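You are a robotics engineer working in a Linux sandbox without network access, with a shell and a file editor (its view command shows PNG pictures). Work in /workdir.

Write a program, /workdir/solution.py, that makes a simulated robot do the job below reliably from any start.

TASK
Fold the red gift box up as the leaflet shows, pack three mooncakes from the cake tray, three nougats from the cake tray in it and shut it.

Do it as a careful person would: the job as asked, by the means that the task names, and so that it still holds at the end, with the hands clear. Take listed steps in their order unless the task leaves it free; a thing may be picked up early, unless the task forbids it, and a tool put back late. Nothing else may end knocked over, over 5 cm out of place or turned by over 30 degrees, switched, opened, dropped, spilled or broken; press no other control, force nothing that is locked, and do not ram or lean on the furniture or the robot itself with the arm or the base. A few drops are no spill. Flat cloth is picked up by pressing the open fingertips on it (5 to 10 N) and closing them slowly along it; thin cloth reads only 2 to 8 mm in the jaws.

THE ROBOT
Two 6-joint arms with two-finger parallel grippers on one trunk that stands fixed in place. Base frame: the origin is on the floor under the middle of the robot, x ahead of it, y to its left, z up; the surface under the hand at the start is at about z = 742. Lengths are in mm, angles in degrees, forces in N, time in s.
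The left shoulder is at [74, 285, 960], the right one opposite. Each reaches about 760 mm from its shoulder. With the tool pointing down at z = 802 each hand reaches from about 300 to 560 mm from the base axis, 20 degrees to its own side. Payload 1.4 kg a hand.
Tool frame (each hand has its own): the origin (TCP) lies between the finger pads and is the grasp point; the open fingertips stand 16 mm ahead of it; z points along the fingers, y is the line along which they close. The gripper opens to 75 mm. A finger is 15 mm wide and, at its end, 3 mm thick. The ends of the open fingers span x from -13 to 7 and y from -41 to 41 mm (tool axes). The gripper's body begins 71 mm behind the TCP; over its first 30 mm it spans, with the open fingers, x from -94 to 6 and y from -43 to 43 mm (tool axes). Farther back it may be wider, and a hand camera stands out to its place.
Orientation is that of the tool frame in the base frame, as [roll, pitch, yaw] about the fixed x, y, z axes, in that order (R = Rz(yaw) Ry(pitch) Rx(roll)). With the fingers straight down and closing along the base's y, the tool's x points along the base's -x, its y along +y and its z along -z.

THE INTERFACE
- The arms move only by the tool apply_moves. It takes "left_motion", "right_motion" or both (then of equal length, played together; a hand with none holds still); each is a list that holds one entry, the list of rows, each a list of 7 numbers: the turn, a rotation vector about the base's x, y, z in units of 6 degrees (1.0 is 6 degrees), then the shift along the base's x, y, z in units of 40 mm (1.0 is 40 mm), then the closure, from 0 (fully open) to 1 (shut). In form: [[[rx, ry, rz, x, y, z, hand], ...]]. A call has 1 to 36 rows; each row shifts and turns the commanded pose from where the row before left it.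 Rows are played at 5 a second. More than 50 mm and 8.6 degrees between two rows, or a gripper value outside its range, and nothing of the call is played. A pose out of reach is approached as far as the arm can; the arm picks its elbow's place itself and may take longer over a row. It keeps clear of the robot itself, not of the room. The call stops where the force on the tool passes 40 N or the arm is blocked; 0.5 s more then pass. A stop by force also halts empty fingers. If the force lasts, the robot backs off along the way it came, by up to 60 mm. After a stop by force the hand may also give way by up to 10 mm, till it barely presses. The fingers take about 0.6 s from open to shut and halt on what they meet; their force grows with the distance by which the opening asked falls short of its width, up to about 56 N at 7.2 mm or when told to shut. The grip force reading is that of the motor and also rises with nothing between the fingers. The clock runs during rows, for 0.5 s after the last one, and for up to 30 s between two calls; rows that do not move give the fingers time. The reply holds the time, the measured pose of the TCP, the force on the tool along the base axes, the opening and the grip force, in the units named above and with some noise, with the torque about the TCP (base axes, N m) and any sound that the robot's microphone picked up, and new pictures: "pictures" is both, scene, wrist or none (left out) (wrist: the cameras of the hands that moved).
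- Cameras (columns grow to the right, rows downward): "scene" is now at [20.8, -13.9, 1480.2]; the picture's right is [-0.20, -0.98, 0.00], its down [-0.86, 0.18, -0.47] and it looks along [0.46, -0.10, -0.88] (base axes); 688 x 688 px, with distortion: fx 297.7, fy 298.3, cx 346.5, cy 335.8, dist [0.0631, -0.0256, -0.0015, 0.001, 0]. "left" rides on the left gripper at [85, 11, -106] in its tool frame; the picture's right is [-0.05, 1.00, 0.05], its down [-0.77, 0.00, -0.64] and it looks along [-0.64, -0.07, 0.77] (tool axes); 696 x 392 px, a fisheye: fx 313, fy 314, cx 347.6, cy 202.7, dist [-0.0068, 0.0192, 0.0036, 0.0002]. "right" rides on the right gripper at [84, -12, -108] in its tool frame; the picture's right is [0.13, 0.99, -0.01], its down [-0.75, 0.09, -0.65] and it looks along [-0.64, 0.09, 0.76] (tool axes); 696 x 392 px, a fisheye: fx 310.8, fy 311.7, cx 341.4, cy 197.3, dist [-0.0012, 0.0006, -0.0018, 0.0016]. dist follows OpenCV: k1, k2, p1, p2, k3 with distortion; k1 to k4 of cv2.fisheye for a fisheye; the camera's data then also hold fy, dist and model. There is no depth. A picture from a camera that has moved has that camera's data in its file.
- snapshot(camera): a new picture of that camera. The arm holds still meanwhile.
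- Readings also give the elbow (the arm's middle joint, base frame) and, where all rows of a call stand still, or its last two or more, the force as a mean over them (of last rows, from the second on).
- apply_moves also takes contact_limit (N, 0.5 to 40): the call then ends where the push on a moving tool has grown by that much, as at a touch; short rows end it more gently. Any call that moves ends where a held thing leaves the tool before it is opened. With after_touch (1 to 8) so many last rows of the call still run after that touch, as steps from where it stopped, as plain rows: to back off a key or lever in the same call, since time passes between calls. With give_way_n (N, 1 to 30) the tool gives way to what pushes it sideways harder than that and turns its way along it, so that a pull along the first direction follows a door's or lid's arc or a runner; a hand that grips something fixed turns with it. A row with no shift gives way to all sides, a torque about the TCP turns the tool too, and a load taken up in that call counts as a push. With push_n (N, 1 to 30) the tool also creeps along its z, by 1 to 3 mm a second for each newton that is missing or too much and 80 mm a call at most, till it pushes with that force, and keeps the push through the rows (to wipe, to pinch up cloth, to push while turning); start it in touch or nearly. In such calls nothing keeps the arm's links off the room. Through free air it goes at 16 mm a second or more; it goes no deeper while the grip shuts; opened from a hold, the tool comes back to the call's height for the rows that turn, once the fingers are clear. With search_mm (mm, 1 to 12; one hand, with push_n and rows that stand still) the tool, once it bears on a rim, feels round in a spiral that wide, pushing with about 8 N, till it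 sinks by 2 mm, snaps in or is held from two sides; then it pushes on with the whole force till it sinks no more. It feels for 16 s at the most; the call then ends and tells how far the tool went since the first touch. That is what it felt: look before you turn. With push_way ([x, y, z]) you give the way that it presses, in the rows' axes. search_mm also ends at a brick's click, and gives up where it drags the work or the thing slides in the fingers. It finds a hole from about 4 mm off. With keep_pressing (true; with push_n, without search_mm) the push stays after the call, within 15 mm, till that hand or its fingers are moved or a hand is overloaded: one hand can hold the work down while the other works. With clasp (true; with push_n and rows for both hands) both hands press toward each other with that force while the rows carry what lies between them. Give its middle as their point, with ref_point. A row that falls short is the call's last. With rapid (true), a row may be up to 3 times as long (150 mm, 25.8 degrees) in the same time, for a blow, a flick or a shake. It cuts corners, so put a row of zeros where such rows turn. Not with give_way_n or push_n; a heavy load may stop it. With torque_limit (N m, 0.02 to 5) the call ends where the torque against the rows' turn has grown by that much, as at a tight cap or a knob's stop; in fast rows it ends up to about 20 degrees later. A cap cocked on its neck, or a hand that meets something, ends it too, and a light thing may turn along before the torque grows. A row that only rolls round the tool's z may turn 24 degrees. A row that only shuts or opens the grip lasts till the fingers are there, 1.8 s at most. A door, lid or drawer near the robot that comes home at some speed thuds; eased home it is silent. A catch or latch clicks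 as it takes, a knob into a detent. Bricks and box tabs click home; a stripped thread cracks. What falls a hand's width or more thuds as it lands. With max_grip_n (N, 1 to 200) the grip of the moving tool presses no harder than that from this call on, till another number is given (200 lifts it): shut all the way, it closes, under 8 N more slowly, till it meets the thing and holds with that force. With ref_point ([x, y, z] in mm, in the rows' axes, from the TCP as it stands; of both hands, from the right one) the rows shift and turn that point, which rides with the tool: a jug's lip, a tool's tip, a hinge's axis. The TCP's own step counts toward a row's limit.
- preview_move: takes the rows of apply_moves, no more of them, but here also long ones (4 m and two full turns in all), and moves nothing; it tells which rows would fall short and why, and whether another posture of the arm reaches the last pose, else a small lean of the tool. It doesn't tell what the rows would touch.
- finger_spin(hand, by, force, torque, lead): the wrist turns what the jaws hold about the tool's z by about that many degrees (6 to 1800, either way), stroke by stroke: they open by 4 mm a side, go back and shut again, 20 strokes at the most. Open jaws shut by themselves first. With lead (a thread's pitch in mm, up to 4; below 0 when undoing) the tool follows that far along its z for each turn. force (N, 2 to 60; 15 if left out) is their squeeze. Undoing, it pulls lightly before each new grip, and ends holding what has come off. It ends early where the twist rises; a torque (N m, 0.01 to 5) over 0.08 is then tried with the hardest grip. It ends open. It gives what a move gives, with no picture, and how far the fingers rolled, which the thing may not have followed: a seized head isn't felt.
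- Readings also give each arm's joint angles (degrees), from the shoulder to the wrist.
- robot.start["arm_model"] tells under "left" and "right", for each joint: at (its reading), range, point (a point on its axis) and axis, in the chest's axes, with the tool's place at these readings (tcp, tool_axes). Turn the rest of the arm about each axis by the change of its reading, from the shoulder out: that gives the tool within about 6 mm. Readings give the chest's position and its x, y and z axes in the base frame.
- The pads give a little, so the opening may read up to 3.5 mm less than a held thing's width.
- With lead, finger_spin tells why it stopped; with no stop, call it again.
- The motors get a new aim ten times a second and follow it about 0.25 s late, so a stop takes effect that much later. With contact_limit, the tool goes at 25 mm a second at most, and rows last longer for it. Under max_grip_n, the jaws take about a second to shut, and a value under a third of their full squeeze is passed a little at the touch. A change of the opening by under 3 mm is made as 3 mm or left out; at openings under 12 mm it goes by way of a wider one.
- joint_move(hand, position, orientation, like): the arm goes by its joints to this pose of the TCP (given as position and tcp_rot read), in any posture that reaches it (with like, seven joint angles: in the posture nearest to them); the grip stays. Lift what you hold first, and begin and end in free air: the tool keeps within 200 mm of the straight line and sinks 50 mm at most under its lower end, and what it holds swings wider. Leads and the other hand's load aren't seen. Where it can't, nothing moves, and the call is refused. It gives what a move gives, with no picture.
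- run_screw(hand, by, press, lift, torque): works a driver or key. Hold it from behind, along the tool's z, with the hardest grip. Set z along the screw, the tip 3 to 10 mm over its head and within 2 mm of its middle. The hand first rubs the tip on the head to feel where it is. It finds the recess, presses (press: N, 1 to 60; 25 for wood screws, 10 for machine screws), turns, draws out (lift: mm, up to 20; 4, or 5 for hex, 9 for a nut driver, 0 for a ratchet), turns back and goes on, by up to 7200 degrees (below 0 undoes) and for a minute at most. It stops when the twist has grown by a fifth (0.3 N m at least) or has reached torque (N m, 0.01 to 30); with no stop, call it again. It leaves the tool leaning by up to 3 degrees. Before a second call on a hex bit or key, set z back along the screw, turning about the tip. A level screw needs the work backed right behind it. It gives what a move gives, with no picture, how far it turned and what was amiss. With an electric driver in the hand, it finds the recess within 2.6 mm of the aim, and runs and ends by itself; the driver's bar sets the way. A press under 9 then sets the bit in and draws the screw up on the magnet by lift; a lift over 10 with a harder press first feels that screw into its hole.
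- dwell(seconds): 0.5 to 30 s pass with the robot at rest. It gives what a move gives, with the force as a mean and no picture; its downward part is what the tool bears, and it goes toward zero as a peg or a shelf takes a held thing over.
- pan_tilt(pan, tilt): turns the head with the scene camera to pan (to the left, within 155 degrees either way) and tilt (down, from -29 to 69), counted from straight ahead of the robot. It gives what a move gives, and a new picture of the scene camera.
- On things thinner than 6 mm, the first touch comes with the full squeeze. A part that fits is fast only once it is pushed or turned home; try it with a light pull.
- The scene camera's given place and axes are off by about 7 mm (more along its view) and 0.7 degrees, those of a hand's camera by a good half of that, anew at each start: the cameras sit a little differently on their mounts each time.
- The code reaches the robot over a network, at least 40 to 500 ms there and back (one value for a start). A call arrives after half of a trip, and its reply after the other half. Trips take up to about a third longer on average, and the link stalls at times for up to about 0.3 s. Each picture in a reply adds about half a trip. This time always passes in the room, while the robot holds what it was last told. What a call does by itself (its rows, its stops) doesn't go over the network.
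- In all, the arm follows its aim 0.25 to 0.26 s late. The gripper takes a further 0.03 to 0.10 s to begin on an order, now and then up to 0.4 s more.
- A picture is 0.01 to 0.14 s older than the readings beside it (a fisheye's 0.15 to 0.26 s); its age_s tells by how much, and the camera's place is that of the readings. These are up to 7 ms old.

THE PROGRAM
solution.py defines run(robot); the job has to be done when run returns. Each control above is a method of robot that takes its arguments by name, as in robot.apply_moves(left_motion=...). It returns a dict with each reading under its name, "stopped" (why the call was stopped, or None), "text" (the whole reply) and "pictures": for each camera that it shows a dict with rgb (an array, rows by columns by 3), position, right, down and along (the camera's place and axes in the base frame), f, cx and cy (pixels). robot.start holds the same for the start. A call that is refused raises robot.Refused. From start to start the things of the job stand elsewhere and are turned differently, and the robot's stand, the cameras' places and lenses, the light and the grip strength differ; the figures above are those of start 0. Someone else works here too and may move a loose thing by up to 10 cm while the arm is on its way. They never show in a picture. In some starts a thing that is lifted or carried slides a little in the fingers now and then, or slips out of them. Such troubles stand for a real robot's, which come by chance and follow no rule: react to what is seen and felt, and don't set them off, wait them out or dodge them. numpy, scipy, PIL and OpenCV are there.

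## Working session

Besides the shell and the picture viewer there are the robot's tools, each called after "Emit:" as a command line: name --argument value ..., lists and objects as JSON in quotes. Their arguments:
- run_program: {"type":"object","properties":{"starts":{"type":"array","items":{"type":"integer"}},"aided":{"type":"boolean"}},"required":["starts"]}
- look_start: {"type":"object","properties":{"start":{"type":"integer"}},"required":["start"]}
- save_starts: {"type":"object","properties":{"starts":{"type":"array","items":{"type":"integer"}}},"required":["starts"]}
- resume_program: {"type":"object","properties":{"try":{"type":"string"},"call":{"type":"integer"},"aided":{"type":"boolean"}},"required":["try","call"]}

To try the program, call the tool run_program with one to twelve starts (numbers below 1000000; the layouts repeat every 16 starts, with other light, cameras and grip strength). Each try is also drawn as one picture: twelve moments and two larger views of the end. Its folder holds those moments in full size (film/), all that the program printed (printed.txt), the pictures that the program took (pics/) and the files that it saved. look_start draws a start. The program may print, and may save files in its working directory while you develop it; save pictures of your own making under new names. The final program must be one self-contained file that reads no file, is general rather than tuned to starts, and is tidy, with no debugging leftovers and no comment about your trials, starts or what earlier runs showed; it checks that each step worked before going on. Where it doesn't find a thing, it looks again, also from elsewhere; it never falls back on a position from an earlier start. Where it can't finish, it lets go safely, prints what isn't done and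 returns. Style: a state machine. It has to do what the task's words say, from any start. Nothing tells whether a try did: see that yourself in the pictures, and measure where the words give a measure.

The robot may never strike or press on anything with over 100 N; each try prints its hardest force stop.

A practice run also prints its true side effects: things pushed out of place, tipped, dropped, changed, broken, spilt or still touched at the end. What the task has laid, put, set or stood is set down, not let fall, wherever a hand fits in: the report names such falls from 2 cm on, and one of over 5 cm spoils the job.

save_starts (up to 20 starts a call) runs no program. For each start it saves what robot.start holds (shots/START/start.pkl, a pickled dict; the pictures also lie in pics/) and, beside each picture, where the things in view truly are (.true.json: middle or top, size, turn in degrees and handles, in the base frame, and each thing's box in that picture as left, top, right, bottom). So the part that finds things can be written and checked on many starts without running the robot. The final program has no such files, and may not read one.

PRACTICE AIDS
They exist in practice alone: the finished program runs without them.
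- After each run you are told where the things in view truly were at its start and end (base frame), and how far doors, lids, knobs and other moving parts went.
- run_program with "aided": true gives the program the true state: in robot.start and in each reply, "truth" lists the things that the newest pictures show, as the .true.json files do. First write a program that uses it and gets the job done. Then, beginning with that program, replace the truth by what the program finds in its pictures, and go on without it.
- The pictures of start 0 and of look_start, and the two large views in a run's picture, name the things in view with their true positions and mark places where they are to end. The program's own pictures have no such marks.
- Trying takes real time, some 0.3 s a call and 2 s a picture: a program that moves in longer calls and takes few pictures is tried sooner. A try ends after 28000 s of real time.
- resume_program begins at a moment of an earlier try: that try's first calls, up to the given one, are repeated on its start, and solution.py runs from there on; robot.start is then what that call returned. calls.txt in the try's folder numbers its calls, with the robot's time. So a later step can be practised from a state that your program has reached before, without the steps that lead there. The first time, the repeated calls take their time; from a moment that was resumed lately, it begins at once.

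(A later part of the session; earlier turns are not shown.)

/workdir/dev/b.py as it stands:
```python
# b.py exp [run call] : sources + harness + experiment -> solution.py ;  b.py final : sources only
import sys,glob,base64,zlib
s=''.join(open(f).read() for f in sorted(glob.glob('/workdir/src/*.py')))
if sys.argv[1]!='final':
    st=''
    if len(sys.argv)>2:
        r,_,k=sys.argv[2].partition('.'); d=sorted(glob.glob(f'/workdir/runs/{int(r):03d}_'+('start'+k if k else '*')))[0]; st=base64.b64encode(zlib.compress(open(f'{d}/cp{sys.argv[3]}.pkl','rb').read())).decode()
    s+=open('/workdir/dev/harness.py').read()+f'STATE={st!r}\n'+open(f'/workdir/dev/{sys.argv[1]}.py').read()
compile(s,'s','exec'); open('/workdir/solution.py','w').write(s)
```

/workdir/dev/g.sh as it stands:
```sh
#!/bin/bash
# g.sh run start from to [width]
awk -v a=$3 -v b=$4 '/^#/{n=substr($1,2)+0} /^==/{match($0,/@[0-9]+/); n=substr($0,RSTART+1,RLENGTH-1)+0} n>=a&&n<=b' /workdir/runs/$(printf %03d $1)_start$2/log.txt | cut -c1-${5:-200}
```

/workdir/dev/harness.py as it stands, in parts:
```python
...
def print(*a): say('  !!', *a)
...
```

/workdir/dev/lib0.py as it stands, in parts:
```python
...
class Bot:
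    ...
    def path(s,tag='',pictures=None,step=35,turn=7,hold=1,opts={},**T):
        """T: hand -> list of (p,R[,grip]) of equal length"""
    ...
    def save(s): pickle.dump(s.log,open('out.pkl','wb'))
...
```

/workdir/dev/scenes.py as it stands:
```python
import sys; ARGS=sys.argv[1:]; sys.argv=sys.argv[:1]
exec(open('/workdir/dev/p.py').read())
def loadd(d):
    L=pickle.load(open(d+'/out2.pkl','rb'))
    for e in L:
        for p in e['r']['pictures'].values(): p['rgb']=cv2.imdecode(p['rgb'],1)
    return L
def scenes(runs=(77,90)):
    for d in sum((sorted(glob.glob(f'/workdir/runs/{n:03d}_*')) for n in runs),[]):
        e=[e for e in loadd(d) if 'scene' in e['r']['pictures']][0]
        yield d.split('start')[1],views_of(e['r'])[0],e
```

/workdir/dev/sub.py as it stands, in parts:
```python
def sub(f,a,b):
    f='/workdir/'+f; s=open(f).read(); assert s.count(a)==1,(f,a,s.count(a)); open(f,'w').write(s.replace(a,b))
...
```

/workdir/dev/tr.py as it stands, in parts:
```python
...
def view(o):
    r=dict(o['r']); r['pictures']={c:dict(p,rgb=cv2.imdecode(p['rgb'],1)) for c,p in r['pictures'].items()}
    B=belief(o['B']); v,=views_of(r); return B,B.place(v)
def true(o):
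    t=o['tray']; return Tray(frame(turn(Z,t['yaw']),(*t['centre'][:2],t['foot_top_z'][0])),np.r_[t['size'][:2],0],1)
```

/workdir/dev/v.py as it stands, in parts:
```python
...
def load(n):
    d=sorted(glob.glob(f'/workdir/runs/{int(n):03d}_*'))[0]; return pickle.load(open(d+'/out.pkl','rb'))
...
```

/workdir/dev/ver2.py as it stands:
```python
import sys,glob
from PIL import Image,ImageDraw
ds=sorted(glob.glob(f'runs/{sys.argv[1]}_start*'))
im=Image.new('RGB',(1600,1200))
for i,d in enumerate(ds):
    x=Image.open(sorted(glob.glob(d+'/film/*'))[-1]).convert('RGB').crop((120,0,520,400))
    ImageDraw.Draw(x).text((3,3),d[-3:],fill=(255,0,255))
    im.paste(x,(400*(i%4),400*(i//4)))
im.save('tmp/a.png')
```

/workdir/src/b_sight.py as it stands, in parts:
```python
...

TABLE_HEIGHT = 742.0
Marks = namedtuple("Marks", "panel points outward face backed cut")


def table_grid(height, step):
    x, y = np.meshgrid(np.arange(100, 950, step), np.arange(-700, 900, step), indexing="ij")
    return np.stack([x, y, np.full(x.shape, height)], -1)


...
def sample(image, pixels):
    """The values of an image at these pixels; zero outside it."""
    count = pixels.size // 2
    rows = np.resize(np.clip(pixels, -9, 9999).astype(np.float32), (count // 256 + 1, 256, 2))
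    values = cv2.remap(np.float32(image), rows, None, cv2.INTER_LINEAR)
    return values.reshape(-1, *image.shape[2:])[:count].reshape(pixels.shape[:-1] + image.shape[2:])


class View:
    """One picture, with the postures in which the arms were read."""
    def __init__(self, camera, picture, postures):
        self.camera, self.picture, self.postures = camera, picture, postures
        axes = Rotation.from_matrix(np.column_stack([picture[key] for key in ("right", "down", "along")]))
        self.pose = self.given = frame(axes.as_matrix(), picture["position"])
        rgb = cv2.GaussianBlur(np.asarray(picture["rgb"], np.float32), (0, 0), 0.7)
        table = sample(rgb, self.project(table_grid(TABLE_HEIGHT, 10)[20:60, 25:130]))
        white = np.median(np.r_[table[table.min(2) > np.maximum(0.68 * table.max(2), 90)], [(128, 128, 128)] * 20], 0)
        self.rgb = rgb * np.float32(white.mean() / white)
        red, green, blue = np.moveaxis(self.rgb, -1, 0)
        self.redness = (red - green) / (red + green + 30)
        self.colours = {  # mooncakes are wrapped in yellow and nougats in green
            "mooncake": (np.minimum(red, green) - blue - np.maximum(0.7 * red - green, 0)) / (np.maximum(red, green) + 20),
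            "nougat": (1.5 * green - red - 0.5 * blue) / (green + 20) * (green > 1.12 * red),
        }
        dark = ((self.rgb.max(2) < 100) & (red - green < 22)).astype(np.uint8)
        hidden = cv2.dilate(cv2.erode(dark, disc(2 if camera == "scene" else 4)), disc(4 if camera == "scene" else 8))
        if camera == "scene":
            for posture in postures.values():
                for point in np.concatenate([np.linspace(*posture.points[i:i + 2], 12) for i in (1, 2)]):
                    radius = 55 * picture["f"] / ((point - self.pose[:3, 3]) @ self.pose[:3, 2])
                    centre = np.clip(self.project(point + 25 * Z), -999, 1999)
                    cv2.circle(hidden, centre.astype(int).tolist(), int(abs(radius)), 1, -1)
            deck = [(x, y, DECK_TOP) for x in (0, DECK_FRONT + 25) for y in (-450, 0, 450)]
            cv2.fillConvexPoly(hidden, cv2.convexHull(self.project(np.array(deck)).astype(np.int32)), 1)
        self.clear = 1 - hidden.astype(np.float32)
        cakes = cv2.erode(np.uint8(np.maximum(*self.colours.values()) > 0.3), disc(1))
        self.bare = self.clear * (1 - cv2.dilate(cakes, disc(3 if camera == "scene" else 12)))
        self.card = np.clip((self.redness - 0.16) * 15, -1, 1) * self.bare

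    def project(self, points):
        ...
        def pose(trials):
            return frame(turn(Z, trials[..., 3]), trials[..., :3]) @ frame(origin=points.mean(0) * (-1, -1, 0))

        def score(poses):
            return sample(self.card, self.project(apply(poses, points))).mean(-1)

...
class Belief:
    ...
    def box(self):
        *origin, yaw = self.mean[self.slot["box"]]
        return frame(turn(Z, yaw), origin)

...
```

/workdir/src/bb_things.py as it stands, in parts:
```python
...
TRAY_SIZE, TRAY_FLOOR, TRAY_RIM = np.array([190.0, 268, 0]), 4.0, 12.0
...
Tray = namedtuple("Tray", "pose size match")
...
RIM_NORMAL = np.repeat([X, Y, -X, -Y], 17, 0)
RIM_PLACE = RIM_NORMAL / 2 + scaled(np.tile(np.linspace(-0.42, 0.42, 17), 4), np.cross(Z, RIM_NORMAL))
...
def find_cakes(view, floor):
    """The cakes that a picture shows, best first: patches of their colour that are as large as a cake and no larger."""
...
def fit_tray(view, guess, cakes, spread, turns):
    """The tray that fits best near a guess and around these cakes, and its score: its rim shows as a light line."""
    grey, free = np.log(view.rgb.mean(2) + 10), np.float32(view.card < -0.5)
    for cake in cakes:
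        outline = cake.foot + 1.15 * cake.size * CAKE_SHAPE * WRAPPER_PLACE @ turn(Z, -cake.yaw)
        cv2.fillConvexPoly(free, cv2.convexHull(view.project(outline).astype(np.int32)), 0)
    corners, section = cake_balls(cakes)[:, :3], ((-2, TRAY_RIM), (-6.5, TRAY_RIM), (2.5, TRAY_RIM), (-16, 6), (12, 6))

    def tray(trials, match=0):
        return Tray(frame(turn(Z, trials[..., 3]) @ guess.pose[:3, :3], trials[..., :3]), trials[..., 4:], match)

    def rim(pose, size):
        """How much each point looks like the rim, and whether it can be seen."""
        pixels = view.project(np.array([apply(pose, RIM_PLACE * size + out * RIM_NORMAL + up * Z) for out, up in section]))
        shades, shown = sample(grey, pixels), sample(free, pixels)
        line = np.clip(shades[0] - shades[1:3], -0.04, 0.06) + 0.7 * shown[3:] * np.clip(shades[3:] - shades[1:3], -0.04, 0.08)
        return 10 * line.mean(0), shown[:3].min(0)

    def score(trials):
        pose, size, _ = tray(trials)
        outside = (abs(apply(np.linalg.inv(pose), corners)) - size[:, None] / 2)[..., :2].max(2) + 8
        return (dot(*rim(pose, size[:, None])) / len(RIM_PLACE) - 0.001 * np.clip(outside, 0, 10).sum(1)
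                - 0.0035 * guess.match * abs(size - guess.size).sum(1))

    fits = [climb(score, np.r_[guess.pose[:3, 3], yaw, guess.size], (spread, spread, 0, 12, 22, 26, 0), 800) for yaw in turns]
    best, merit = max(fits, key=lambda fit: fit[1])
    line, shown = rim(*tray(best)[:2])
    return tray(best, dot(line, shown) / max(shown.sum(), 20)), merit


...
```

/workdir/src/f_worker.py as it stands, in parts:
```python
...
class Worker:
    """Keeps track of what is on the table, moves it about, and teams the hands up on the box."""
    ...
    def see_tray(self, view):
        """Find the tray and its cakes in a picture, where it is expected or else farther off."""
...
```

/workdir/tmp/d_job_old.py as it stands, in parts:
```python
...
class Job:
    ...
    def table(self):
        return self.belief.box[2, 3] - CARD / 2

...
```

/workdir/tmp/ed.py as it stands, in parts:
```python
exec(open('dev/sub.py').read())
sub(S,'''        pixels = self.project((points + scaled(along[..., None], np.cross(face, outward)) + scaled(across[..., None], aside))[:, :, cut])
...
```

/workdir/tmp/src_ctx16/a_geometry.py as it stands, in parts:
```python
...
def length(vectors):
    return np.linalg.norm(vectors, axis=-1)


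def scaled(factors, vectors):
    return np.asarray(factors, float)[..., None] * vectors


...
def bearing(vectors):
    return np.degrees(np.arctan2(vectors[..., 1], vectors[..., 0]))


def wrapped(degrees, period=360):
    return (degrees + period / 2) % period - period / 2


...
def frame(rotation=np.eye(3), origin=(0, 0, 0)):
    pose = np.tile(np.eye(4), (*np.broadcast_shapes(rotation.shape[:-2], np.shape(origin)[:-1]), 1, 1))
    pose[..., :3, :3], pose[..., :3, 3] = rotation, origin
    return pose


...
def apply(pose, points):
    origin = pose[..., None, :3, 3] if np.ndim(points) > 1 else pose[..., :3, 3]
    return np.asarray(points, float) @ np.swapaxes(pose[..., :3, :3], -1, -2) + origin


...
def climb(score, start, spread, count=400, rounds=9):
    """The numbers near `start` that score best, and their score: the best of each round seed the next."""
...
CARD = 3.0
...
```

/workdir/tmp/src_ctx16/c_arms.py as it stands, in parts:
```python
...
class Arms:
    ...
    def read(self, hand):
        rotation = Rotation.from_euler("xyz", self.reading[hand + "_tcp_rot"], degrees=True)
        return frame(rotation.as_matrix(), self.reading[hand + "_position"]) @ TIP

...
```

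```bash
cd /workdir && dev/g.sh 109 212 26 90 130; dev/g.sh 109 210 26 52 130; cat dev/t.py dev/tr.py dev/tv.py; python - <<'E'
import pickle
for s in (212,210):
    L=pickle.load(open(f'runs/109_start{s}/out2.pkl','rb')); print(L[-1]['T']['cake tray'])
E
```

```text
== find box @27 t=54 cpu=4
#28 l[-167.4 457.4 245.3] F(1 1 1) w75 r[-718.3 -654.1 245.6] F(-0 2 -2) w75
   tray (485,-49,86)(212,293) 0.56 e(-9,-12) mmmnnn
== find tray @30 t=63 cpu=8
#31 r[-246.9 -307.2 147.6] F(-4 -2 -1) w75
   tray (498,-53,87)(209,292) 0.71 e(4,-16) mmmnnn
#33 r[-188.7 -395.0 94.0] F(-5 -1 0) w75
   tray (497,-56,87)(208,289) 0.70 e(3,-19) mmmnnn
#35 r[-189.1 -396.8 33.9] F(0 1 0) w34
#36 r[-190.3 -397.1 6.8] F(-6 -2 1) w34
#37 r[-190.2 -397.8 4.7] F(-6 -2 2) w34
#38 r[-189.9 -397.7 4.8] F(7 2 5) w34
#39 r[-190.0 -396.9 3.9] F(6 2 6) w34
#40 r[-189.8 -397.0 5.2] F(0 -0 -0) w0
  !! clear tray: the fingers do not hold the tray's rim
== clear tray @40 t=94 cpu=17
#41 l[-167.1 457.0 245.1] F(0 2 0) w75 r[-189.7 -397.0 5.3] F(-0 0 -1) w22
#42 l[-166.6 456.9 260.5] F(-1 -3 -2) w75 r[-190.5 -396.9 17.6] F(0 -1 -2) w22
#43 l[-155.6 451.2 276.0] F(-1 -2 -1) w75 r[-179.3 -401.4 32.2] F(-5 -2 0) w22
#44 l[-11.9 183.5 159.0] F(4 2 2) w75 r[-180.7 -161.1 157.7] F(-4 -5 -2) w75
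   sv 1.00 (483,284,26)e(7,-7,4,-1)
#48 l[-166.2 457.7 244.9] F(0 -0 1) w75 r[-717.3 -655.1 243.7] F(-0 2 -2) w75
   tray (491,-50,87)(208,289) 0.59 e(-3,-13) mmmnnn
== recover @50 t=110 cpu=21
#51 r[-241.3 -305.4 148.0] F(-4 -3 -1) w75
   tray (497,-53,86)(211,291) 0.74 e(3,-16) mmmnnn
#53 r[-188.7 -397.6 92.4] F(1 0 0) w75
   tray (495,-54,88)(210,291) 0.62 e(1,-17) mmmnnn
#55 r[-187.1 -397.9 34.5] F(0 0 1) w34
#56 r[-187.1 -398.9 7.7] F(-4 -2 2) w34
#57 r[-187.2 -397.7 6.5] F(-6 -1 8) w34
#58 r[-187.0 -398.4 7.9] F(0 1 -0) w0
  !! clear tray: the fingers do not hold the tray's rim
== clear tray @58 t=140 cpu=29
#59 l[-165.1 457.9 245.0] F(-1 -2 -1) w75 r[-186.4 -398.9 8.2] F(-1 -1 1) w22
#60 l[-164.2 457.7 260.8] F(-1 -2 -2) w75 r[-185.2 -398.6 22.8] F(0 0 -1) w22
#61 l[-151.3 453.0 276.0] F(-1 -4 -3) w75 r[-173.2 -403.6 38.5] F(-3 -0 0) w22
#62 l[-8.3 185.1 160.7] F(-3 -2 -0) w75 r[-178.6 -159.7 159.3] F(1 2 -0) w74
   sv 1.00 (483,284,26)e(7,-7,4,-1)
#66 l[-167.3 456.7 244.6] F(0 1 1) w75 r[-715.9 -655.6 244.7] F(0 2 -1) w74
   tray (491,-50,87)(210,291) 0.61 e(-3,-13) mmmnnn
== recover @68 t=156 cpu=34
#69 r[-238.5 -310.2 147.9] F(-4 -2 -1) w74
   tray (496,-51,87)(211,291) 0.74 e(2,-14) mmmnnn
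#71 r[-86.1 -217.5 94.8] F(0 -0 1) w74
   tray (497,-47,86)(210,290) 0.72 e(3,-10) mmmnnn
#73 r[-82.2 -216.0 34.0] F(0 -0 1) w34
#74 r[-83.1 -214.9 7.5] F(-1 -0 1) w34
#75 r[-87.1 -216.0 0.8] F(3 4 2) w34
#76 r[-87.1 -216.2 0.6] F(-2 -1 4) w34
#77 r[-87.0 -216.3 0.4] F(-5 -5 4) w34
#78 r[-86.9 -216.6 0.1] F(-4 -4 6) w34
#79 r[-82.7 -215.7 1.6] F(-2 -2 1) w4
#80 r[-118.3 -278.5 1.4] F(3 4 -0) w4 ct=(491,-106,756,-92,0)
#81 r[-154.8 -342.1 0.8] F(4 4 -1) w4 ct=(487,-180,756,-92,0)
#82 r[-192.6 -404.1 0.6] F(3 4 -1) w4 ct=(482,-251,756,-92,0)
#83 r[-228.7 -465.9 0.6] F(4 2 -0) w4 ct=(479,-323,757,-92,0)
#84 r[-229.3 -464.4 -0.7] F(2 2 1) w22 ct=(478,-323,756,-92,0)
#85 r[-229.8 -463.9 16.6] F(2 -1 -4) w22
#86 r[-360.2 -504.4 147.3] F(-3 -0 -1) w74
   tray (474,-336,88)(209,290) 0.83 e(-4,-13) mmmnnn
== clear tray @87 t=201 cpu=47
END raise sides
== end @87 t=201 cpu=47
== find box @27 t=64 cpu=4
#28 l[-210.0 453.1 259.2] F(-1 -1 -2) w75 r[-530.0 -744.1 261.5] F(1 3 -2) w75
   tray (475,-119,-63)(212,268) 0.35 e(-9,-6) mmmnnn
== find tray @30 t=74 cpu=8
#31 r[-166.1 -364.5 149.1] F(-3 -2 0) w75
   tray (482,-126,-62)(193,252) 0.70 e(-2,-13) mmmnnn
#33 r[-81.2 -459.0 94.2] F(-4 -2 -1) w75
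   tray (481,-128,-63)(188,250) 0.67 e(-3,-15) mmmnn
#35 r[-83.7 -458.5 35.6] F(1 0 2) w34
#36 r[-84.0 -458.3 8.0] F(-2 1 1) w34
#37 r[-85.1 -457.8 3.0] F(-5 -0 -0) w34
#38 r[-83.7 -457.9 2.5] F(-4 -1 1) w34
#39 r[-83.7 -458.0 1.4] F(-2 -1 1) w34
#40 r[-83.3 -458.0 0.5] F(-0 -0 2) w34
#41 r[-83.5 -458.0 -0.8] F(1 1 2) w34
#42 r[-83.7 -458.0 -1.2] F(-1 0 5) w34
#43 r[-83.7 -458.0 -1.5] F(-0 1 5) w34
#44 r[-84.9 -454.1 0.2] F(4 2 0) w4 ct=(488,-121,743,-62,0)
#45 r[-100.6 -514.9 0.8] F(4 3 -0) w3 ct=(491,-182,743,-63,0)
#46 r[-117.1 -575.0 1.2] F(-1 2 0) w3 ct=(491,-244,743,-63,0)
#47 r[-135.1 -635.0 1.6] F(-2 2 -1) w3 ct=(491,-306,744,-63,0)
#48 r[-152.0 -693.8 1.8] F(-5 2 0) w3 ct=(490,-367,744,-63,0)
#49 r[-151.3 -693.4 1.9] F(2 0 -0) w22 ct=(490,-367,743,-63,0)
#50 r[-151.5 -692.7 20.2] F(0 -0 -2) w22
#51 r[-224.4 -551.6 148.4] F(2 -1 0) w75
   tray (482,-377,-63)(180,252) 0.89 e(-8,-10) mmmnnn
== clear tray @52 t=131 cpu=21
END raise sides
== end @52 t=131 cpu=22
# dev helpers on top of the sources
import sys,glob,pickle; sys.path.insert(0,'/workdir/dev')
for f in sorted(glob.glob('/workdir/src/*.py')): exec(compile(open(f).read(),f,'exec'))
from v import load,sheet
np.set_printoptions(precision=1,suppress=True,linewidth=170)
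def rpose(r,h): return frame(Rotation.from_euler('xyz',r[h+'_tcp_rot'],degrees=True).as_matrix(),r[h+'_position'])@TIP
def views_of(r): 
    P={h:Posture(h,rpose(r,h)) for h in HANDS}
    return [View(c,p,P) for c,p in (r.get('pictures') or {}).items()]
def overlay(B,v,sc=1,place=False):
    if place: B.place(v)
    im=np.array(v.picture['rgb']); e=v.edges(B.poses()); px=e[2]
    if v.camera=='scene':
        u=v.project(apply(B.box,(0,60,0))); w=int(v.picture['f']*.5); h=int(w*392/696); k=348/w
        im=cv2.resize(cv2.getRectSubPix(im,(2*w,2*h),tuple(u)),(696,392),interpolation=cv2.INTER_CUBIC); px=(px-u)*k+(347.5,195.5)
    else: im=im[::-1,::-1].copy(); px=(695,391)-px
    im=cv2.resize(im,None,fx=sc,fy=sc,interpolation=cv2.INTER_AREA if sc<1 else cv2.INTER_CUBIC)
    for q in (px+.5)*sc-.5: cv2.circle(im,(q*16).astype(int).tolist(),10,(0,255,255),-1,cv2.LINE_AA,4)
    return im
exec(open('/workdir/dev/p.py').read().split("if __name__")[0])
D=pickle.load(open('tmp/trayset.pkl','rb'))
def view(o):
    r=dict(o['r']); r['pictures']={c:dict(p,rgb=cv2.imdecode(p['rgb'],1)) for c,p in r['pictures'].items()}
    B=belief(o['B']); v,=views_of(r); return B,B.place(v)
def true(o):
    t=o['tray']; return Tray(frame(turn(Z,t['yaw']),(*t['centre'][:2],t['foot_top_z'][0])),np.r_[t['size'][:2],0],1)
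# tray/cake fits on logged pictures: tv.py run start:call ...
exec(open('/workdir/dev/scenes.py').read())
ims=[];lab=[]
for a in ARGS[1:]:
    k,n=map(int,a.split(':')); e=[e for e in loadd('/workdir/runs/%03d_start%d'%(int(ARGS[0]),k)) if e['n']<=n and e['B']][-1]
    B=belief(e['B']); v=B.place(views_of(e['r'])[0]); lv=B.box[2,3]-1.5; t=e['T']['cake tray']
    C=find_cakes(v,lv+4); T=fit_tray(v,np.r_[t['centre'][:2],lv],C,40); im=v.picture['rgb'].copy()
    for p in v.project(rim_balls(T)[:,:3]): cv2.circle(im,p.astype(int).tolist(),2,(0,0,255),-1)
    for c in C: cv2.putText(im,'%s%.1f'%(c.kind[0],c.match),v.project(c.foot).astype(int).tolist(),0,.5,(255,0,255),1)
    ims.append(cv2.resize(im[:392,:688],None,fx=.7,fy=.7,interpolation=cv2.INTER_AREA)); lab.append('%s %.2f'%(a,T.match))
sheet(ims,min(3,len(ims)),labels=lab)
{'name': 'cake tray', 'centre': [478.0, -323.0, 756.0], 'size': [195.0, 292.0, 13.0], 'yaw': -92.0, 'tilt': 0, 'foot_top_z': [750.0, 763.0]}
{'name': 'cake tray', 'centre': [490.0, -367.0, 743.0], 'size': [176.0, 251.0, 13.0], 'yaw': -63.0, 'tilt': 0, 'foot_top_z': [737.0, 749.0]}
```

```bash
cd /workdir && python dev/trayset.py | cut -c1-400 | head -1; cat > dev/tov.py <<'E'
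exec(open('/workdir/dev/tr.py').read())
ims=[]
for tag in sys.argv[1:]:
    o=next(o for o in D if o['tag']==tag); B,v=view(o); T=true(o); lv=B.box[2,3]-CARD/2
    C=find_cakes(v,lv+TRAY_FLOOR)
    t,m=fit_tray(v,Tray(frame(T.pose[:3,:3],np.r_[T.pose[:2,3],lv]),TRAY_SIZE,0),C,40,[0])
    print(tag,(t.pose-T.pose)[:3,3],t.size-T.size,t.match,[min(((c.foot-x['centre'])[:2].round().tolist() for x in o['cakes']),key=length) for c in C],[round(c.size) for c in C],o['cakes'][0]['size'])
    im=cv2.resize(v.picture['rgb'],None,fx=2,fy=2,interpolation=cv2.INTER_CUBIC)
    for p in v.project(apply(t.pose,RIM_PLACE*t.size-2*RIM_NORMAL+TRAY_RIM*Z)): cv2.circle(im,(2*p+.5).astype(int).tolist(),2,(0,0,255),-1)
    ims.append(im[:784,300:1300])
from PIL import Image
Image.fromarray(np.concatenate(ims,1)).save('tmp/a.png')
E
python dev/tov.py 109.212#34 109.210#34
```

```text
923 Counter({('clear tray', 'right'): 297, ('return tray', 'right'): 274, ('find cakes', 'scene'): 130, ('clear box', 'scene'): 115, ('find tray', 'scene'): 99, ('find cakes', 'right'): 5, ('clear box', 'right'): 3})
109.212#34 [  3.7 -11.4   3. ] [-4.6 -3.3  0. ] 0.768746 [[6.0, -13.0], [-0.0, -15.0], [3.0, -12.0], [4.0, -11.0], [6.0, -10.0], [3.0, -8.0]] [48, 50, 46, 43, 44, 48] [45.0, 45.0, 21.0]
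109.210#34 [ -5.6 -13.9   0.9] [ 8.7 -4.7  0. ] 0.65166277 [[-6.0, -9.0], [-7.0, -10.0], [-5.0, -9.0], [-7.0, -8.0], [-7.0, -11.0]] [46, 46, 44, 43, 45] [48.0, 48.0, 20.0]
```

View /workdir/tmp/a.png

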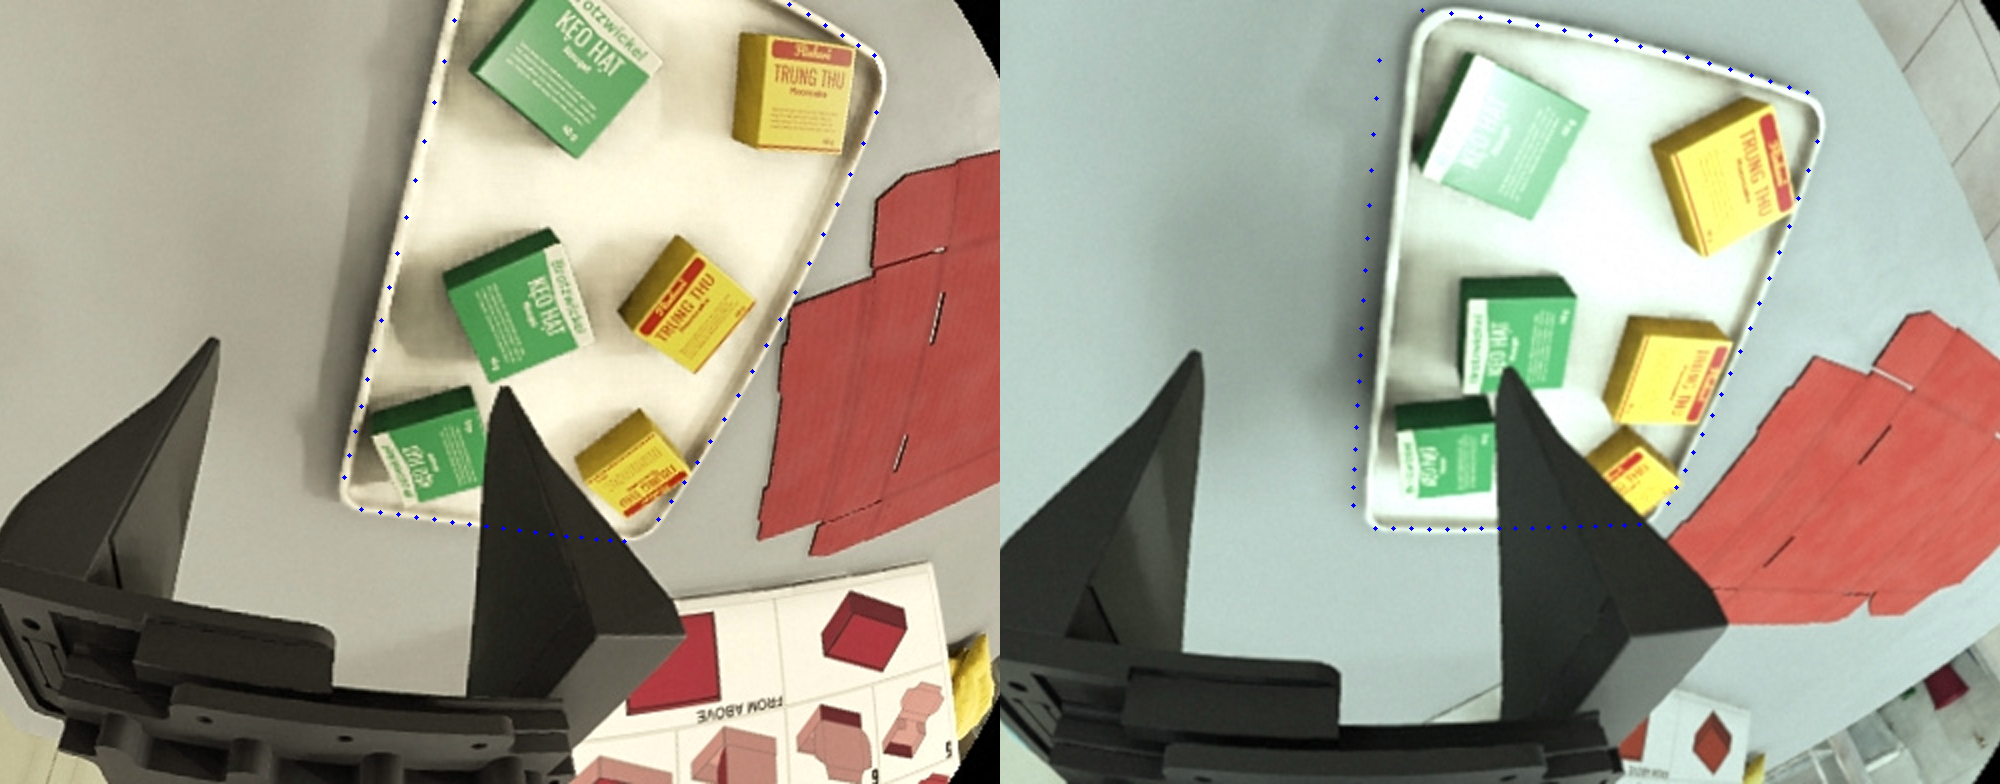

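```bash
cd /workdir && python dev/b.py final
```

```text
(no output)
```

Emit:
save_starts --starts '[1000,1001,1002,1003,1004,1005,1006,1007,1008,1009,1010,1011,1012,1013,1014,1015,1016,1017,1018,1019]'

```text
shots/1000: start.pkl, pics/000_scene.true.json, pics/000_right.true.json, pics/000_left.true.json
shots/1001: start.pkl, pics/000_scene.true.json, pics/000_right.true.json, pics/000_left.true.json
shots/1002: start.pkl, pics/000_scene.true.json, pics/000_right.true.json, pics/000_left.true.json
shots/1003: start.pkl, pics/000_scene.true.json, pics/000_right.true.json, pics/000_left.true.json
shots/1004: start.pkl, pics/000_scene.true.json, pics/000_right.true.json, pics/000_left.true.json
shots/1005: start.pkl, pics/000_scene.true.json, pics/000_right.true.json, pics/000_left.true.json
shots/1006: start.pkl, pics/000_scene.true.json, pics/000_right.true.json, pics/000_left.true.json
shots/1007: start.pkl, pics/000_scene.true.json, pics/000_right.true.json, pics/000_left.true.json
shots/1008: start.pkl, pics/000_scene.true.json, pics/000_right.true.json, pics/000_left.true.json
shots/1009: start.pkl, pics/000_scene.true.json, pics/000_right.true.json, pics/000_left.true.json
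shots/1010: start.pkl, pics/000_scene.true.json, pics/000_right.true.json, pics/000_left.true.json
shots/1011: start.pkl, pics/000_scene.true.json, pics/000_right.true.json, pics/000_left.true.json
shots/1012: start.pkl, pics/000_scene.true.json, pics/000_right.true.json, pics/000_left.true.json
shots/1013: start.pkl, pics/000_scene.true.json, pics/000_right.true.json, pics/000_left.true.json
shots/1014: start.pkl, pics/000_scene.true.json, pics/000_right.true.json, pics/000_left.true.json
shots/1015: start.pkl, pics/000_scene.true.json, pics/000_right.true.json, pics/000_left.true.json
shots/1016: start.pkl, pics/000_scene.true.json, pics/000_right.true.json, pics/000_left.true.json
shots/1017: start.pkl, pics/000_scene.true.json, pics/000_right.true.json, pics/000_left.true.json
shots/1018: start.pkl, pics/000_scene.true.json, pics/000_right.true.json, pics/000_left.true.json
shots/1019: start.pkl, pics/000_scene.true.json, pics/000_right.true.json, pics/000_left.true.json
```

```bash
cd /workdir && cat > dev/expo.py <<'E'
# exposure, cast, grain of every start picture at hand
exec(open('/workdir/dev/t.py').read())
import json,os,re
from PIL import Image
def pics():
    seen={}
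    for d in sorted(glob.glob('runs/*_start*'))+sorted(glob.glob('shots/*')):
        s=int(re.findall(r'\d+',d)[-1])
        if s not in seen and os.path.exists(d+'/pics/000_left.png'): seen[s]=d
    for s,d in sorted(seen.items()):
        for c in ('scene','left','right'):
            p=json.load(open(f'{d}/pics/000_{c}.json')); p['rgb']=np.array(Image.open(f'{d}/pics/000_{c}.png').convert('RGB')); yield s,c,p,d
if __name__=='__main__':
    R=[]
    for s,c,p,d in pics():
        v=View(c,p,{}); rgb=cv2.GaussianBlur(np.float32(p['rgb']),(0,0),.7)
        px=v.project(table_grid(TABLE_HEIGHT,10)[22:55,40:120]); t=sample(rgb,px); m=t.min(2)>np.maximum(.62*t.max(2),5)
        ref=np.percentile(t[m].mean(1),75); m&=t.mean(2)>.65*ref; w=np.median(t[m],0)
        g=np.float32(p['rgb']).mean(2); n=np.median(sample(abs(g-cv2.GaussianBlur(g,(0,0),1.5)),px.round())[m])
        R.append((s,c,w.mean(),w[0]/w[1],w[2]/w[1],n,100*n/w.mean(),(p['rgb'].min(2)>250).mean(),d))
    pickle.dump(R,open('tmp/expo.pkl','wb'))
    print(len(R))
    for k,name in zip(range(2,8),'table r/g b/g grain grain% clipped'.split()):
        S=sorted(R,key=lambda r:r[k]); print(name,np.percentile([r[k] for r in R],[5,50,95]).round(2).tolist(),' '.join('%d%s=%.3g'%(r[0],r[1][0],r[k]) for r in S[:6]+S[-6:]))
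E
python dev/expo.py
```

```text
384
table [149.22, 181.17, 223.0] 223l=82.2 1019r=136 10l=139 9s=140 1005r=143 212s=143 200l=239 1003r=240 8r=242 1006r=247 66r=248 110r=254
r/g [0.92, 0.99, 1.08] 30l=0.874 1013r=0.887 1001r=0.89 1014r=0.893 92l=0.895 88r=0.895 111r=1.12 24s=1.13 1011l=1.13 9l=1.13 25r=1.14 223l=1.19
b/g [0.9, 0.98, 1.05] 216s=0.852 55l=0.856 223l=0.864 1014s=0.867 60s=0.868 1019r=0.877 37l=1.07 77l=1.07 90s=1.08 109r=1.08 1013r=1.08 220l=1.1
grain [0.64, 1.15, 1.99] 110r=0.387 36l=0.539 5l=0.539 21l=0.559 92r=0.565 110l=0.565 1018r=2.24 214r=2.25 36r=2.27 81r=2.34 1009s=2.38 65s=2.53
grain% [0.34, 0.65, 1.1] 110r=0.152 5l=0.25 110l=0.271 87r=0.273 14l=0.29 204l=0.291 1009s=1.34 81r=1.41 36r=1.42 215s=1.42 223l=1.42 65s=1.7
clipped [0.0, 0.0, 0.0] 0l=0 0r=0 1l=0 1r=0 2l=0 2r=0 206l=0.0222 215r=0.0251 200l=0.0279 86l=0.0478 48s=0.0693 110r=0.195
```

```bash
cd /workdir && python - <<'E'
import glob,numpy as np
from PIL import Image
for d in sorted(glob.glob('runs/10[78]_start*'))[::2]+['runs/108_start223']:
    o=d[-3:]
    for c in ('scene','left','right'):
        P=[np.percentile(np.asarray(Image.open(f).convert('RGB'))[::2,::2].min(2),[95]) for f in sorted(glob.glob(f'{d}/pics/*_{c}.png'))]
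        if P: o+='  %s %s'%(c[0],np.percentile(P,[0,5,50,95,100]).round().astype(int))
    print(o)
E
```

```text
200  s [207 209 210 215 215]  l [196 204 237 251 255]  r [183 187 204 222 231]
202  s [179 179 184 197 200]  l [160 165 199 221 225]  r [141 159 181 205 212]
204  s [226 227 229 231 232]  l [200 207 223 239 242]  r [177 198 216 237 244]
206  s [202 202 204 207 207]  l [192 209 244 254 254]  r [154 163 174 186 191]
208  s [178 178 180 189 191]  l [158 168 182 204 211]  r [154 157 176 194 199]
210  s [152 153 158 163 164]  l [162 164 182 196 207]  r [174 183 200 237 248]
212  s [160 163 175 178 180]  l [159 161 172 217 221]  r [166 170 198 218 222]
214  s [205 208 211 216 220]  l [166 170 212 234 240]  r [157 171 192 217 220]
216  s [153 159 165 170 171]  l [154 168 190 206 215]  r [144 150 166 193 200]
218  s [214 216 227 231 234]  l [181 190 205 230 241]  r [213 216 238 253 254]
220  s [199 199 202 206 210]  l [192 201 221 233 240]  r [173 176 194 206 212]
222  s [193 193 198 204 207]  l [167 174 199 238 242]  r [157 167 195 224 231]
223  s [160 160 167 176 176]  l [65 67 71 76 77]  r [146 146 146 146 146]
```

```bash
cd /workdir && cat > dev/trt2.py <<'E'
# replays see_tray over each run's tray views; reports size errors
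exec(open('/workdir/dev/tr.py').read())
import time
runs=sorted({o['tag'].split('#')[0] for o in D if o['tag']>'102'})[int(sys.argv[1])::2]; res=[]
for run in runs:
    w=Worker.__new__(Worker); w.tray=w.table=None; w.cakes=[]; w.packed=[]; last=None
    for i,o in enumerate(D):
        if o['tag'].split('#')[0]!=run: continue
        B,v=view(o); w.belief=B; T=true(o)
        if w.tray is None and o['state']!='find tray': break
        if last is not None:
            M=T.pose@np.linalg.inv(last.pose)
            w.tray=w.tray._replace(pose=M@w.tray.pose); w.cakes=[c._replace(foot=apply(M,c.foot)) for c in w.cakes if o['state'] not in ('clear box','return tray')]
        last=T; t0=time.time(); err=''
        try: w.see_tray(v)
        except Trouble as e: err=str(e)
        t=w.tray; a=np.r_[(t.pose-T.pose)[:2,3],wrapped(bearing(t.pose[:,0])-bearing(T.pose[:,0]),180),(t.size-T.size)[:2],t.match,time.time()-t0]
        res.append((o['tag'],o['cam'],o['state'],a,err,tuple(t)))
        if err or length(a[:2])>30 or abs(a[2])>4:
            print(o['tag'],i,o['cam'],o['state'],err,a[:5].round(),'%.2f'%a[5],flush=True)
            w.tray=T._replace(match=.4); w.cakes=[]
pickle.dump(res,open(f'tmp/tr{sys.argv[1]}.pkl','wb'))
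E
cat > dev/trs.py <<'E'
import pickle,numpy as np
np.set_printoptions(precision=2,suppress=True,linewidth=170)
R=sum((pickle.load(open(f'tmp/tr{k}.pkl','rb')) for k in (0,1)),[])
for key in sorted({r[1:3] for r in R}):
    A=np.array([r[3] for r in R if r[1:3]==key]); print(key,len(A),'w',np.percentile(A[:,3],[0,5,50,95,100]).round(),'l',np.percentile(A[:,4],[0,5,50,95,100]).round(),'yaw',abs(A[:,2]).max().round(1),'match',np.percentile(A[:,5],[0,5,50]),'t',A[:,6].mean().round(1))
print([(r[0],r[3][3:5].round().tolist()) for r in R if r[1]=='right' and abs(r[3][3:5]).max()>11][:40])
E
export OMP_NUM_THREADS=1 OPENBLAS_NUM_THREADS=1; time (python dev/trt2.py 0 & python dev/trt2.py 1; wait); python dev/trs.py
```

```text
Still running in the background as job /tmp/bash_jobs.1000/aff557175927 (pid 25071).
```

```bash
cd /workdir && cat dev/sub.py && python - <<'E'
exec(open('dev/sub.py').read())
sub(S,'''        rgb = cv2.GaussianBlur(np.asarray(picture["rgb"], np.float32), (0, 0), 0.7)
''','''        rgb = cv2.GaussianBlur(np.asarray(picture["rgb"], np.float32), (0, 0), 0.7)
        rgb *= max(LEAST_WHITE / (np.percentile(rgb.min(2), 95) + 1), 1)
''')
sub(S,'''TABLE_HEIGHT = 742.0
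''','''TABLE_HEIGHT = 742.0
LEAST_WHITE = 165  # a picture whose lightest grey is darker than this is brightened
''')
sub(S,'0.68 * table.max(2)','0.65 * table.max(2)')
sub(T,'''    best, merit = max(fits, key=lambda fit: fit[1])
    line, shown''','''    best, _ = max(fits, key=lambda fit: fit[1])
    for _ in range(2):  # the rim is so narrow that a side may have come to lie beside it, so each is shifted by itself
        for normal in (X, Y, -X, -Y):
            trials = best + scaled(np.arange(-30, 31), np.r_[tray(best).pose[:3, :3] @ normal / 2, 0, abs(normal)])
            trials = trials[abs(trials[:, 4:] - TRAY_SIZE) @ abs(normal) < 0.15 * TRAY_SIZE @ abs(normal)]
            best = trials[score(trials).argmax()]
        best, merit = climb(score, best, (3, 3, 0, 2, 4, 4, 0), 160, 5)
    line, shown''')
sub(T,'''    fits = [climb(score, np.r_[guess.pose[:3, 3], yaw, guess.size], (spread, spread, 0, 12, 22, 26, 0), 800) for yaw in turns]
''','''    fits = [climb(score, np.r_[guess.pose[:3, 3], yaw, guess.size], (spread, spread, 0, 12, 22, 26, 0), 800) for yaw in turns]
''')
E
python - <<'E'
import pickle
D=pickle.load(open('/workdir/tmp/trayset.pkl','rb'))
print(sorted({tuple(o['tray']['size'][:2]) for o in D}))
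E
```

```text
def sub(f,a,b):
    f='/workdir/'+f; s=open(f).read(); assert s.count(a)==1,(f,a,s.count(a)); open(f,'w').write(s.replace(a,b))
def cut(f,a,b,new):
    s=open('/workdir/'+f).read(); i=s.index(a); k=s.index(b,i); open('/workdir/'+f,'w').write(s[:i]+new+s[k:])
W='src/f_worker.py'; J='src/g_job.py'; T='src/bb_things.py'; E_='src/e_ways.py'; C='src/c_arms.py'; G='src/a_geometry.py'; S='src/b_sight.py'; P='src/d_plan.py'
[(176.0, 251.0), (176.0, 284.0), (182.0, 277.0), (183.0, 282.0), (190.0, 270.0), (190.0, 280.0), (191.0, 255.0), (194.0, 273.0), (195.0, 292.0), (197.0, 286.0), (198.0, 255.0), (198.0, 260.0), (198.0, 263.0), (201.0, 277.0), (203.0, 254.0), (203.0, 271.0), (203.0, 286.0)]
```

```bash
cd /workdir && cat /tmp/bash_jobs.1000/aff557175927/stdout; for k in 0 1; do cp tmp/tr$k.pkl tmp/tr_old$k.pkl; done; export OMP_NUM_THREADS=1 OPENBLAS_NUM_THREADS=1; (python dev/trt2.py 0 & python dev/trt2.py 1; wait; python dev/trs.py) > tmp/trs.txt 2>&1 &
sleep 570; cat tmp/trs.txt
```

```text
('right', 'clear box') 1 w [-1. -1. -1. -1. -1.] l [3. 3. 3. 3. 3.] yaw 1.5 match [1. 1. 1.] t 3.8
('right', 'clear tray') 106 w [-9. -3.  0. 14. 17.] l [-7. -6. -0. 14. 17.] yaw 3.3 match [0.5  0.61 0.83] t 4.6
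('right', 'return tray') 127 w [-11.  -3.  -0.   2.   3.] l [-13.  -8.  -1.   3.   5.] yaw 2.6 match [0.71 0.8  0.94] t 3.8
('scene', 'clear box') 60 w [-9. -2. -0.  5. 10.] l [-6. -6. -1.  7. 14.] yaw 2.3 match [0.43 0.46 0.51] t 3.1
('scene', 'find cakes') 40 w [-9. -2.  0. 12. 15.] l [-6. -6. -1. 15. 18.] yaw 2.4 match [0.34 0.39 0.51] t 4.3
('scene', 'find tray') 38 w [ 0.  1.  4. 15. 35.] l [-0.  1.  6. 17. 18.] yaw 2.2 match [0.35 0.37 0.56] t 4.0
[('102.80#32', [6.0, 14.0]), ('102.80#34', [5.0, 14.0]), ('102.80#46', [5.0, 14.0]), ('102.84#638', [-11.0, -1.0]), ('109.210#32', [17.0, 11.0]), ('109.210#34', [13.0, -2.0]), ('109.210#52', [14.0, 0.0]), ('102.81#32', [-1.0, 17.0]), ('102.91#818', [1.0, -11.0]), ('102.91#820', [-0.0, -11.0]), ('103.88#32', [-2.0, 17.0]), ('103.88#34', [1.0, 17.0]), ('103.88#49', [-1.0, 14.0]), ('103.88#975', [-11.0, -1.0]), ('104.120#701', [-1.0, -13.0]), ('109.212#32', [15.0, 0.0]), ('109.212#34', [12.0, -2.0]), ('109.212#52', [14.0, -2.0]), ('109.212#54', [14.0, -2.0]), ('109.212#70', [16.0, -2.0]), ('109.212#72', [16.0, -2.0]), ('109.212#87', [13.0, -2.0])]
102.87#34 633 right clear tray  [-14. -31.  -1.  -2.   4.] 0.62
```

```bash
cd /workdir; while pgrep -f trt2.py\ [01] >/dev/null; do sleep 5; done; sleep 3; cat tmp/trs.txt
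```

```text
102.87#34 633 right clear tray  [-14. -31.  -1.  -2.   4.] 0.62
('right', 'clear box') 1 w [0. 0. 0. 0. 0.] l [1. 1. 1. 1. 1.] yaw 1.3 match [1. 1. 1.] t 4.0
('right', 'clear tray') 106 w [-8. -4.  0. 13. 15.] l [-9. -6. -0. 14. 15.] yaw 3.1 match [0.51 0.64 0.84] t 4.4
('right', 'return tray') 127 w [-8. -2. -0.  2.  3.] l [-13.  -7.  -1.   4.  13.] yaw 2.8 match [0.71 0.81 0.94] t 3.6
('scene', 'clear box') 60 w [-8. -3.  0.  4.  5.] l [-6. -6. -2.  7. 15.] yaw 2.4 match [0.43 0.46 0.51] t 3.1
('scene', 'find cakes') 40 w [-8. -3.  0. 13. 15.] l [-6. -6. -1. 15. 18.] yaw 2.5 match [0.34 0.39 0.51] t 4.1
('scene', 'find tray') 38 w [ 0.  1.  5. 16. 36.] l [-0.  1. 14. 19. 27.] yaw 2.2 match [0.35 0.42 0.56] t 3.8
[('102.80#32', [5.0, 15.0]), ('102.80#34', [6.0, 14.0]), ('102.80#46', [5.0, 15.0]), ('103.92#32', [0.0, 14.0]), ('103.92#34', [-2.0, 14.0]), ('103.92#52', [-2.0, 13.0]), ('103.92#656', [-2.0, 13.0]), ('104.32#32', [4.0, 15.0]), ('104.32#34', [1.0, 11.0]), ('103.99#34', [3.0, 12.0]), ('104.120#701', [-0.0, -13.0]), ('109.212#32', [14.0, 13.0]), ('109.212#34', [12.0, 11.0]), ('109.212#52', [14.0, 1.0]), ('109.212#54', [14.0, 1.0]), ('109.212#70', [15.0, -0.0]), ('109.212#72', [15.0, -2.0]), ('109.212#87', [15.0, -2.0])]
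```

```bash
cd /workdir && cat > dev/tprof.py <<'E'
# unrolled rim profiles: rows = places along the rim, columns = offset -25..25 from the fit with the true size
exec(open('/workdir/dev/tr.py').read())
from PIL import Image
R={r[0]:r for k in (0,1) for r in pickle.load(open(f'tmp/tr{k}.pkl','rb'))}
ims=[]
for tag in sys.argv[1:]:
    o=next(o for o in D if o['tag']==tag); B,v=view(o); t=Tray(*R[tag][5])
    N=np.repeat([X,Y,-X,-Y],100,0); Pl=N/2+scaled(np.tile(np.linspace(-.42,.42,100),4),np.cross(Z,N))
    px=v.project(np.array([apply(t.pose,Pl*t.size+out*N+TRAY_RIM*Z) for out in np.arange(-40,30,.33)]))
    im=sample(v.rgb,px).swapaxes(0,1).clip(0,255).astype(np.uint8).copy(); im[::4,115]=(255,0,0); im[::100]=0; im[:,0]=0
    cv2.putText(im,tag,(3,12),0,.4,(255,0,255)); ims.append(im)
while len(ims)%7: ims.append(ims[0]*0)
Image.fromarray(np.concatenate([np.concatenate(ims[i:i+7],1) for i in range(0,len(ims),7)])).save('tmp/a.png')
E
python dev/tprof.py 102.80#32 102.80#34 103.92#32 103.92#34 104.32#32 109.212#32 109.212#34 109.212#54 109.212#87 109.210#32 109.210#34 104.120#701 109.212#30 109.210#30
```

```text
(no output)
```

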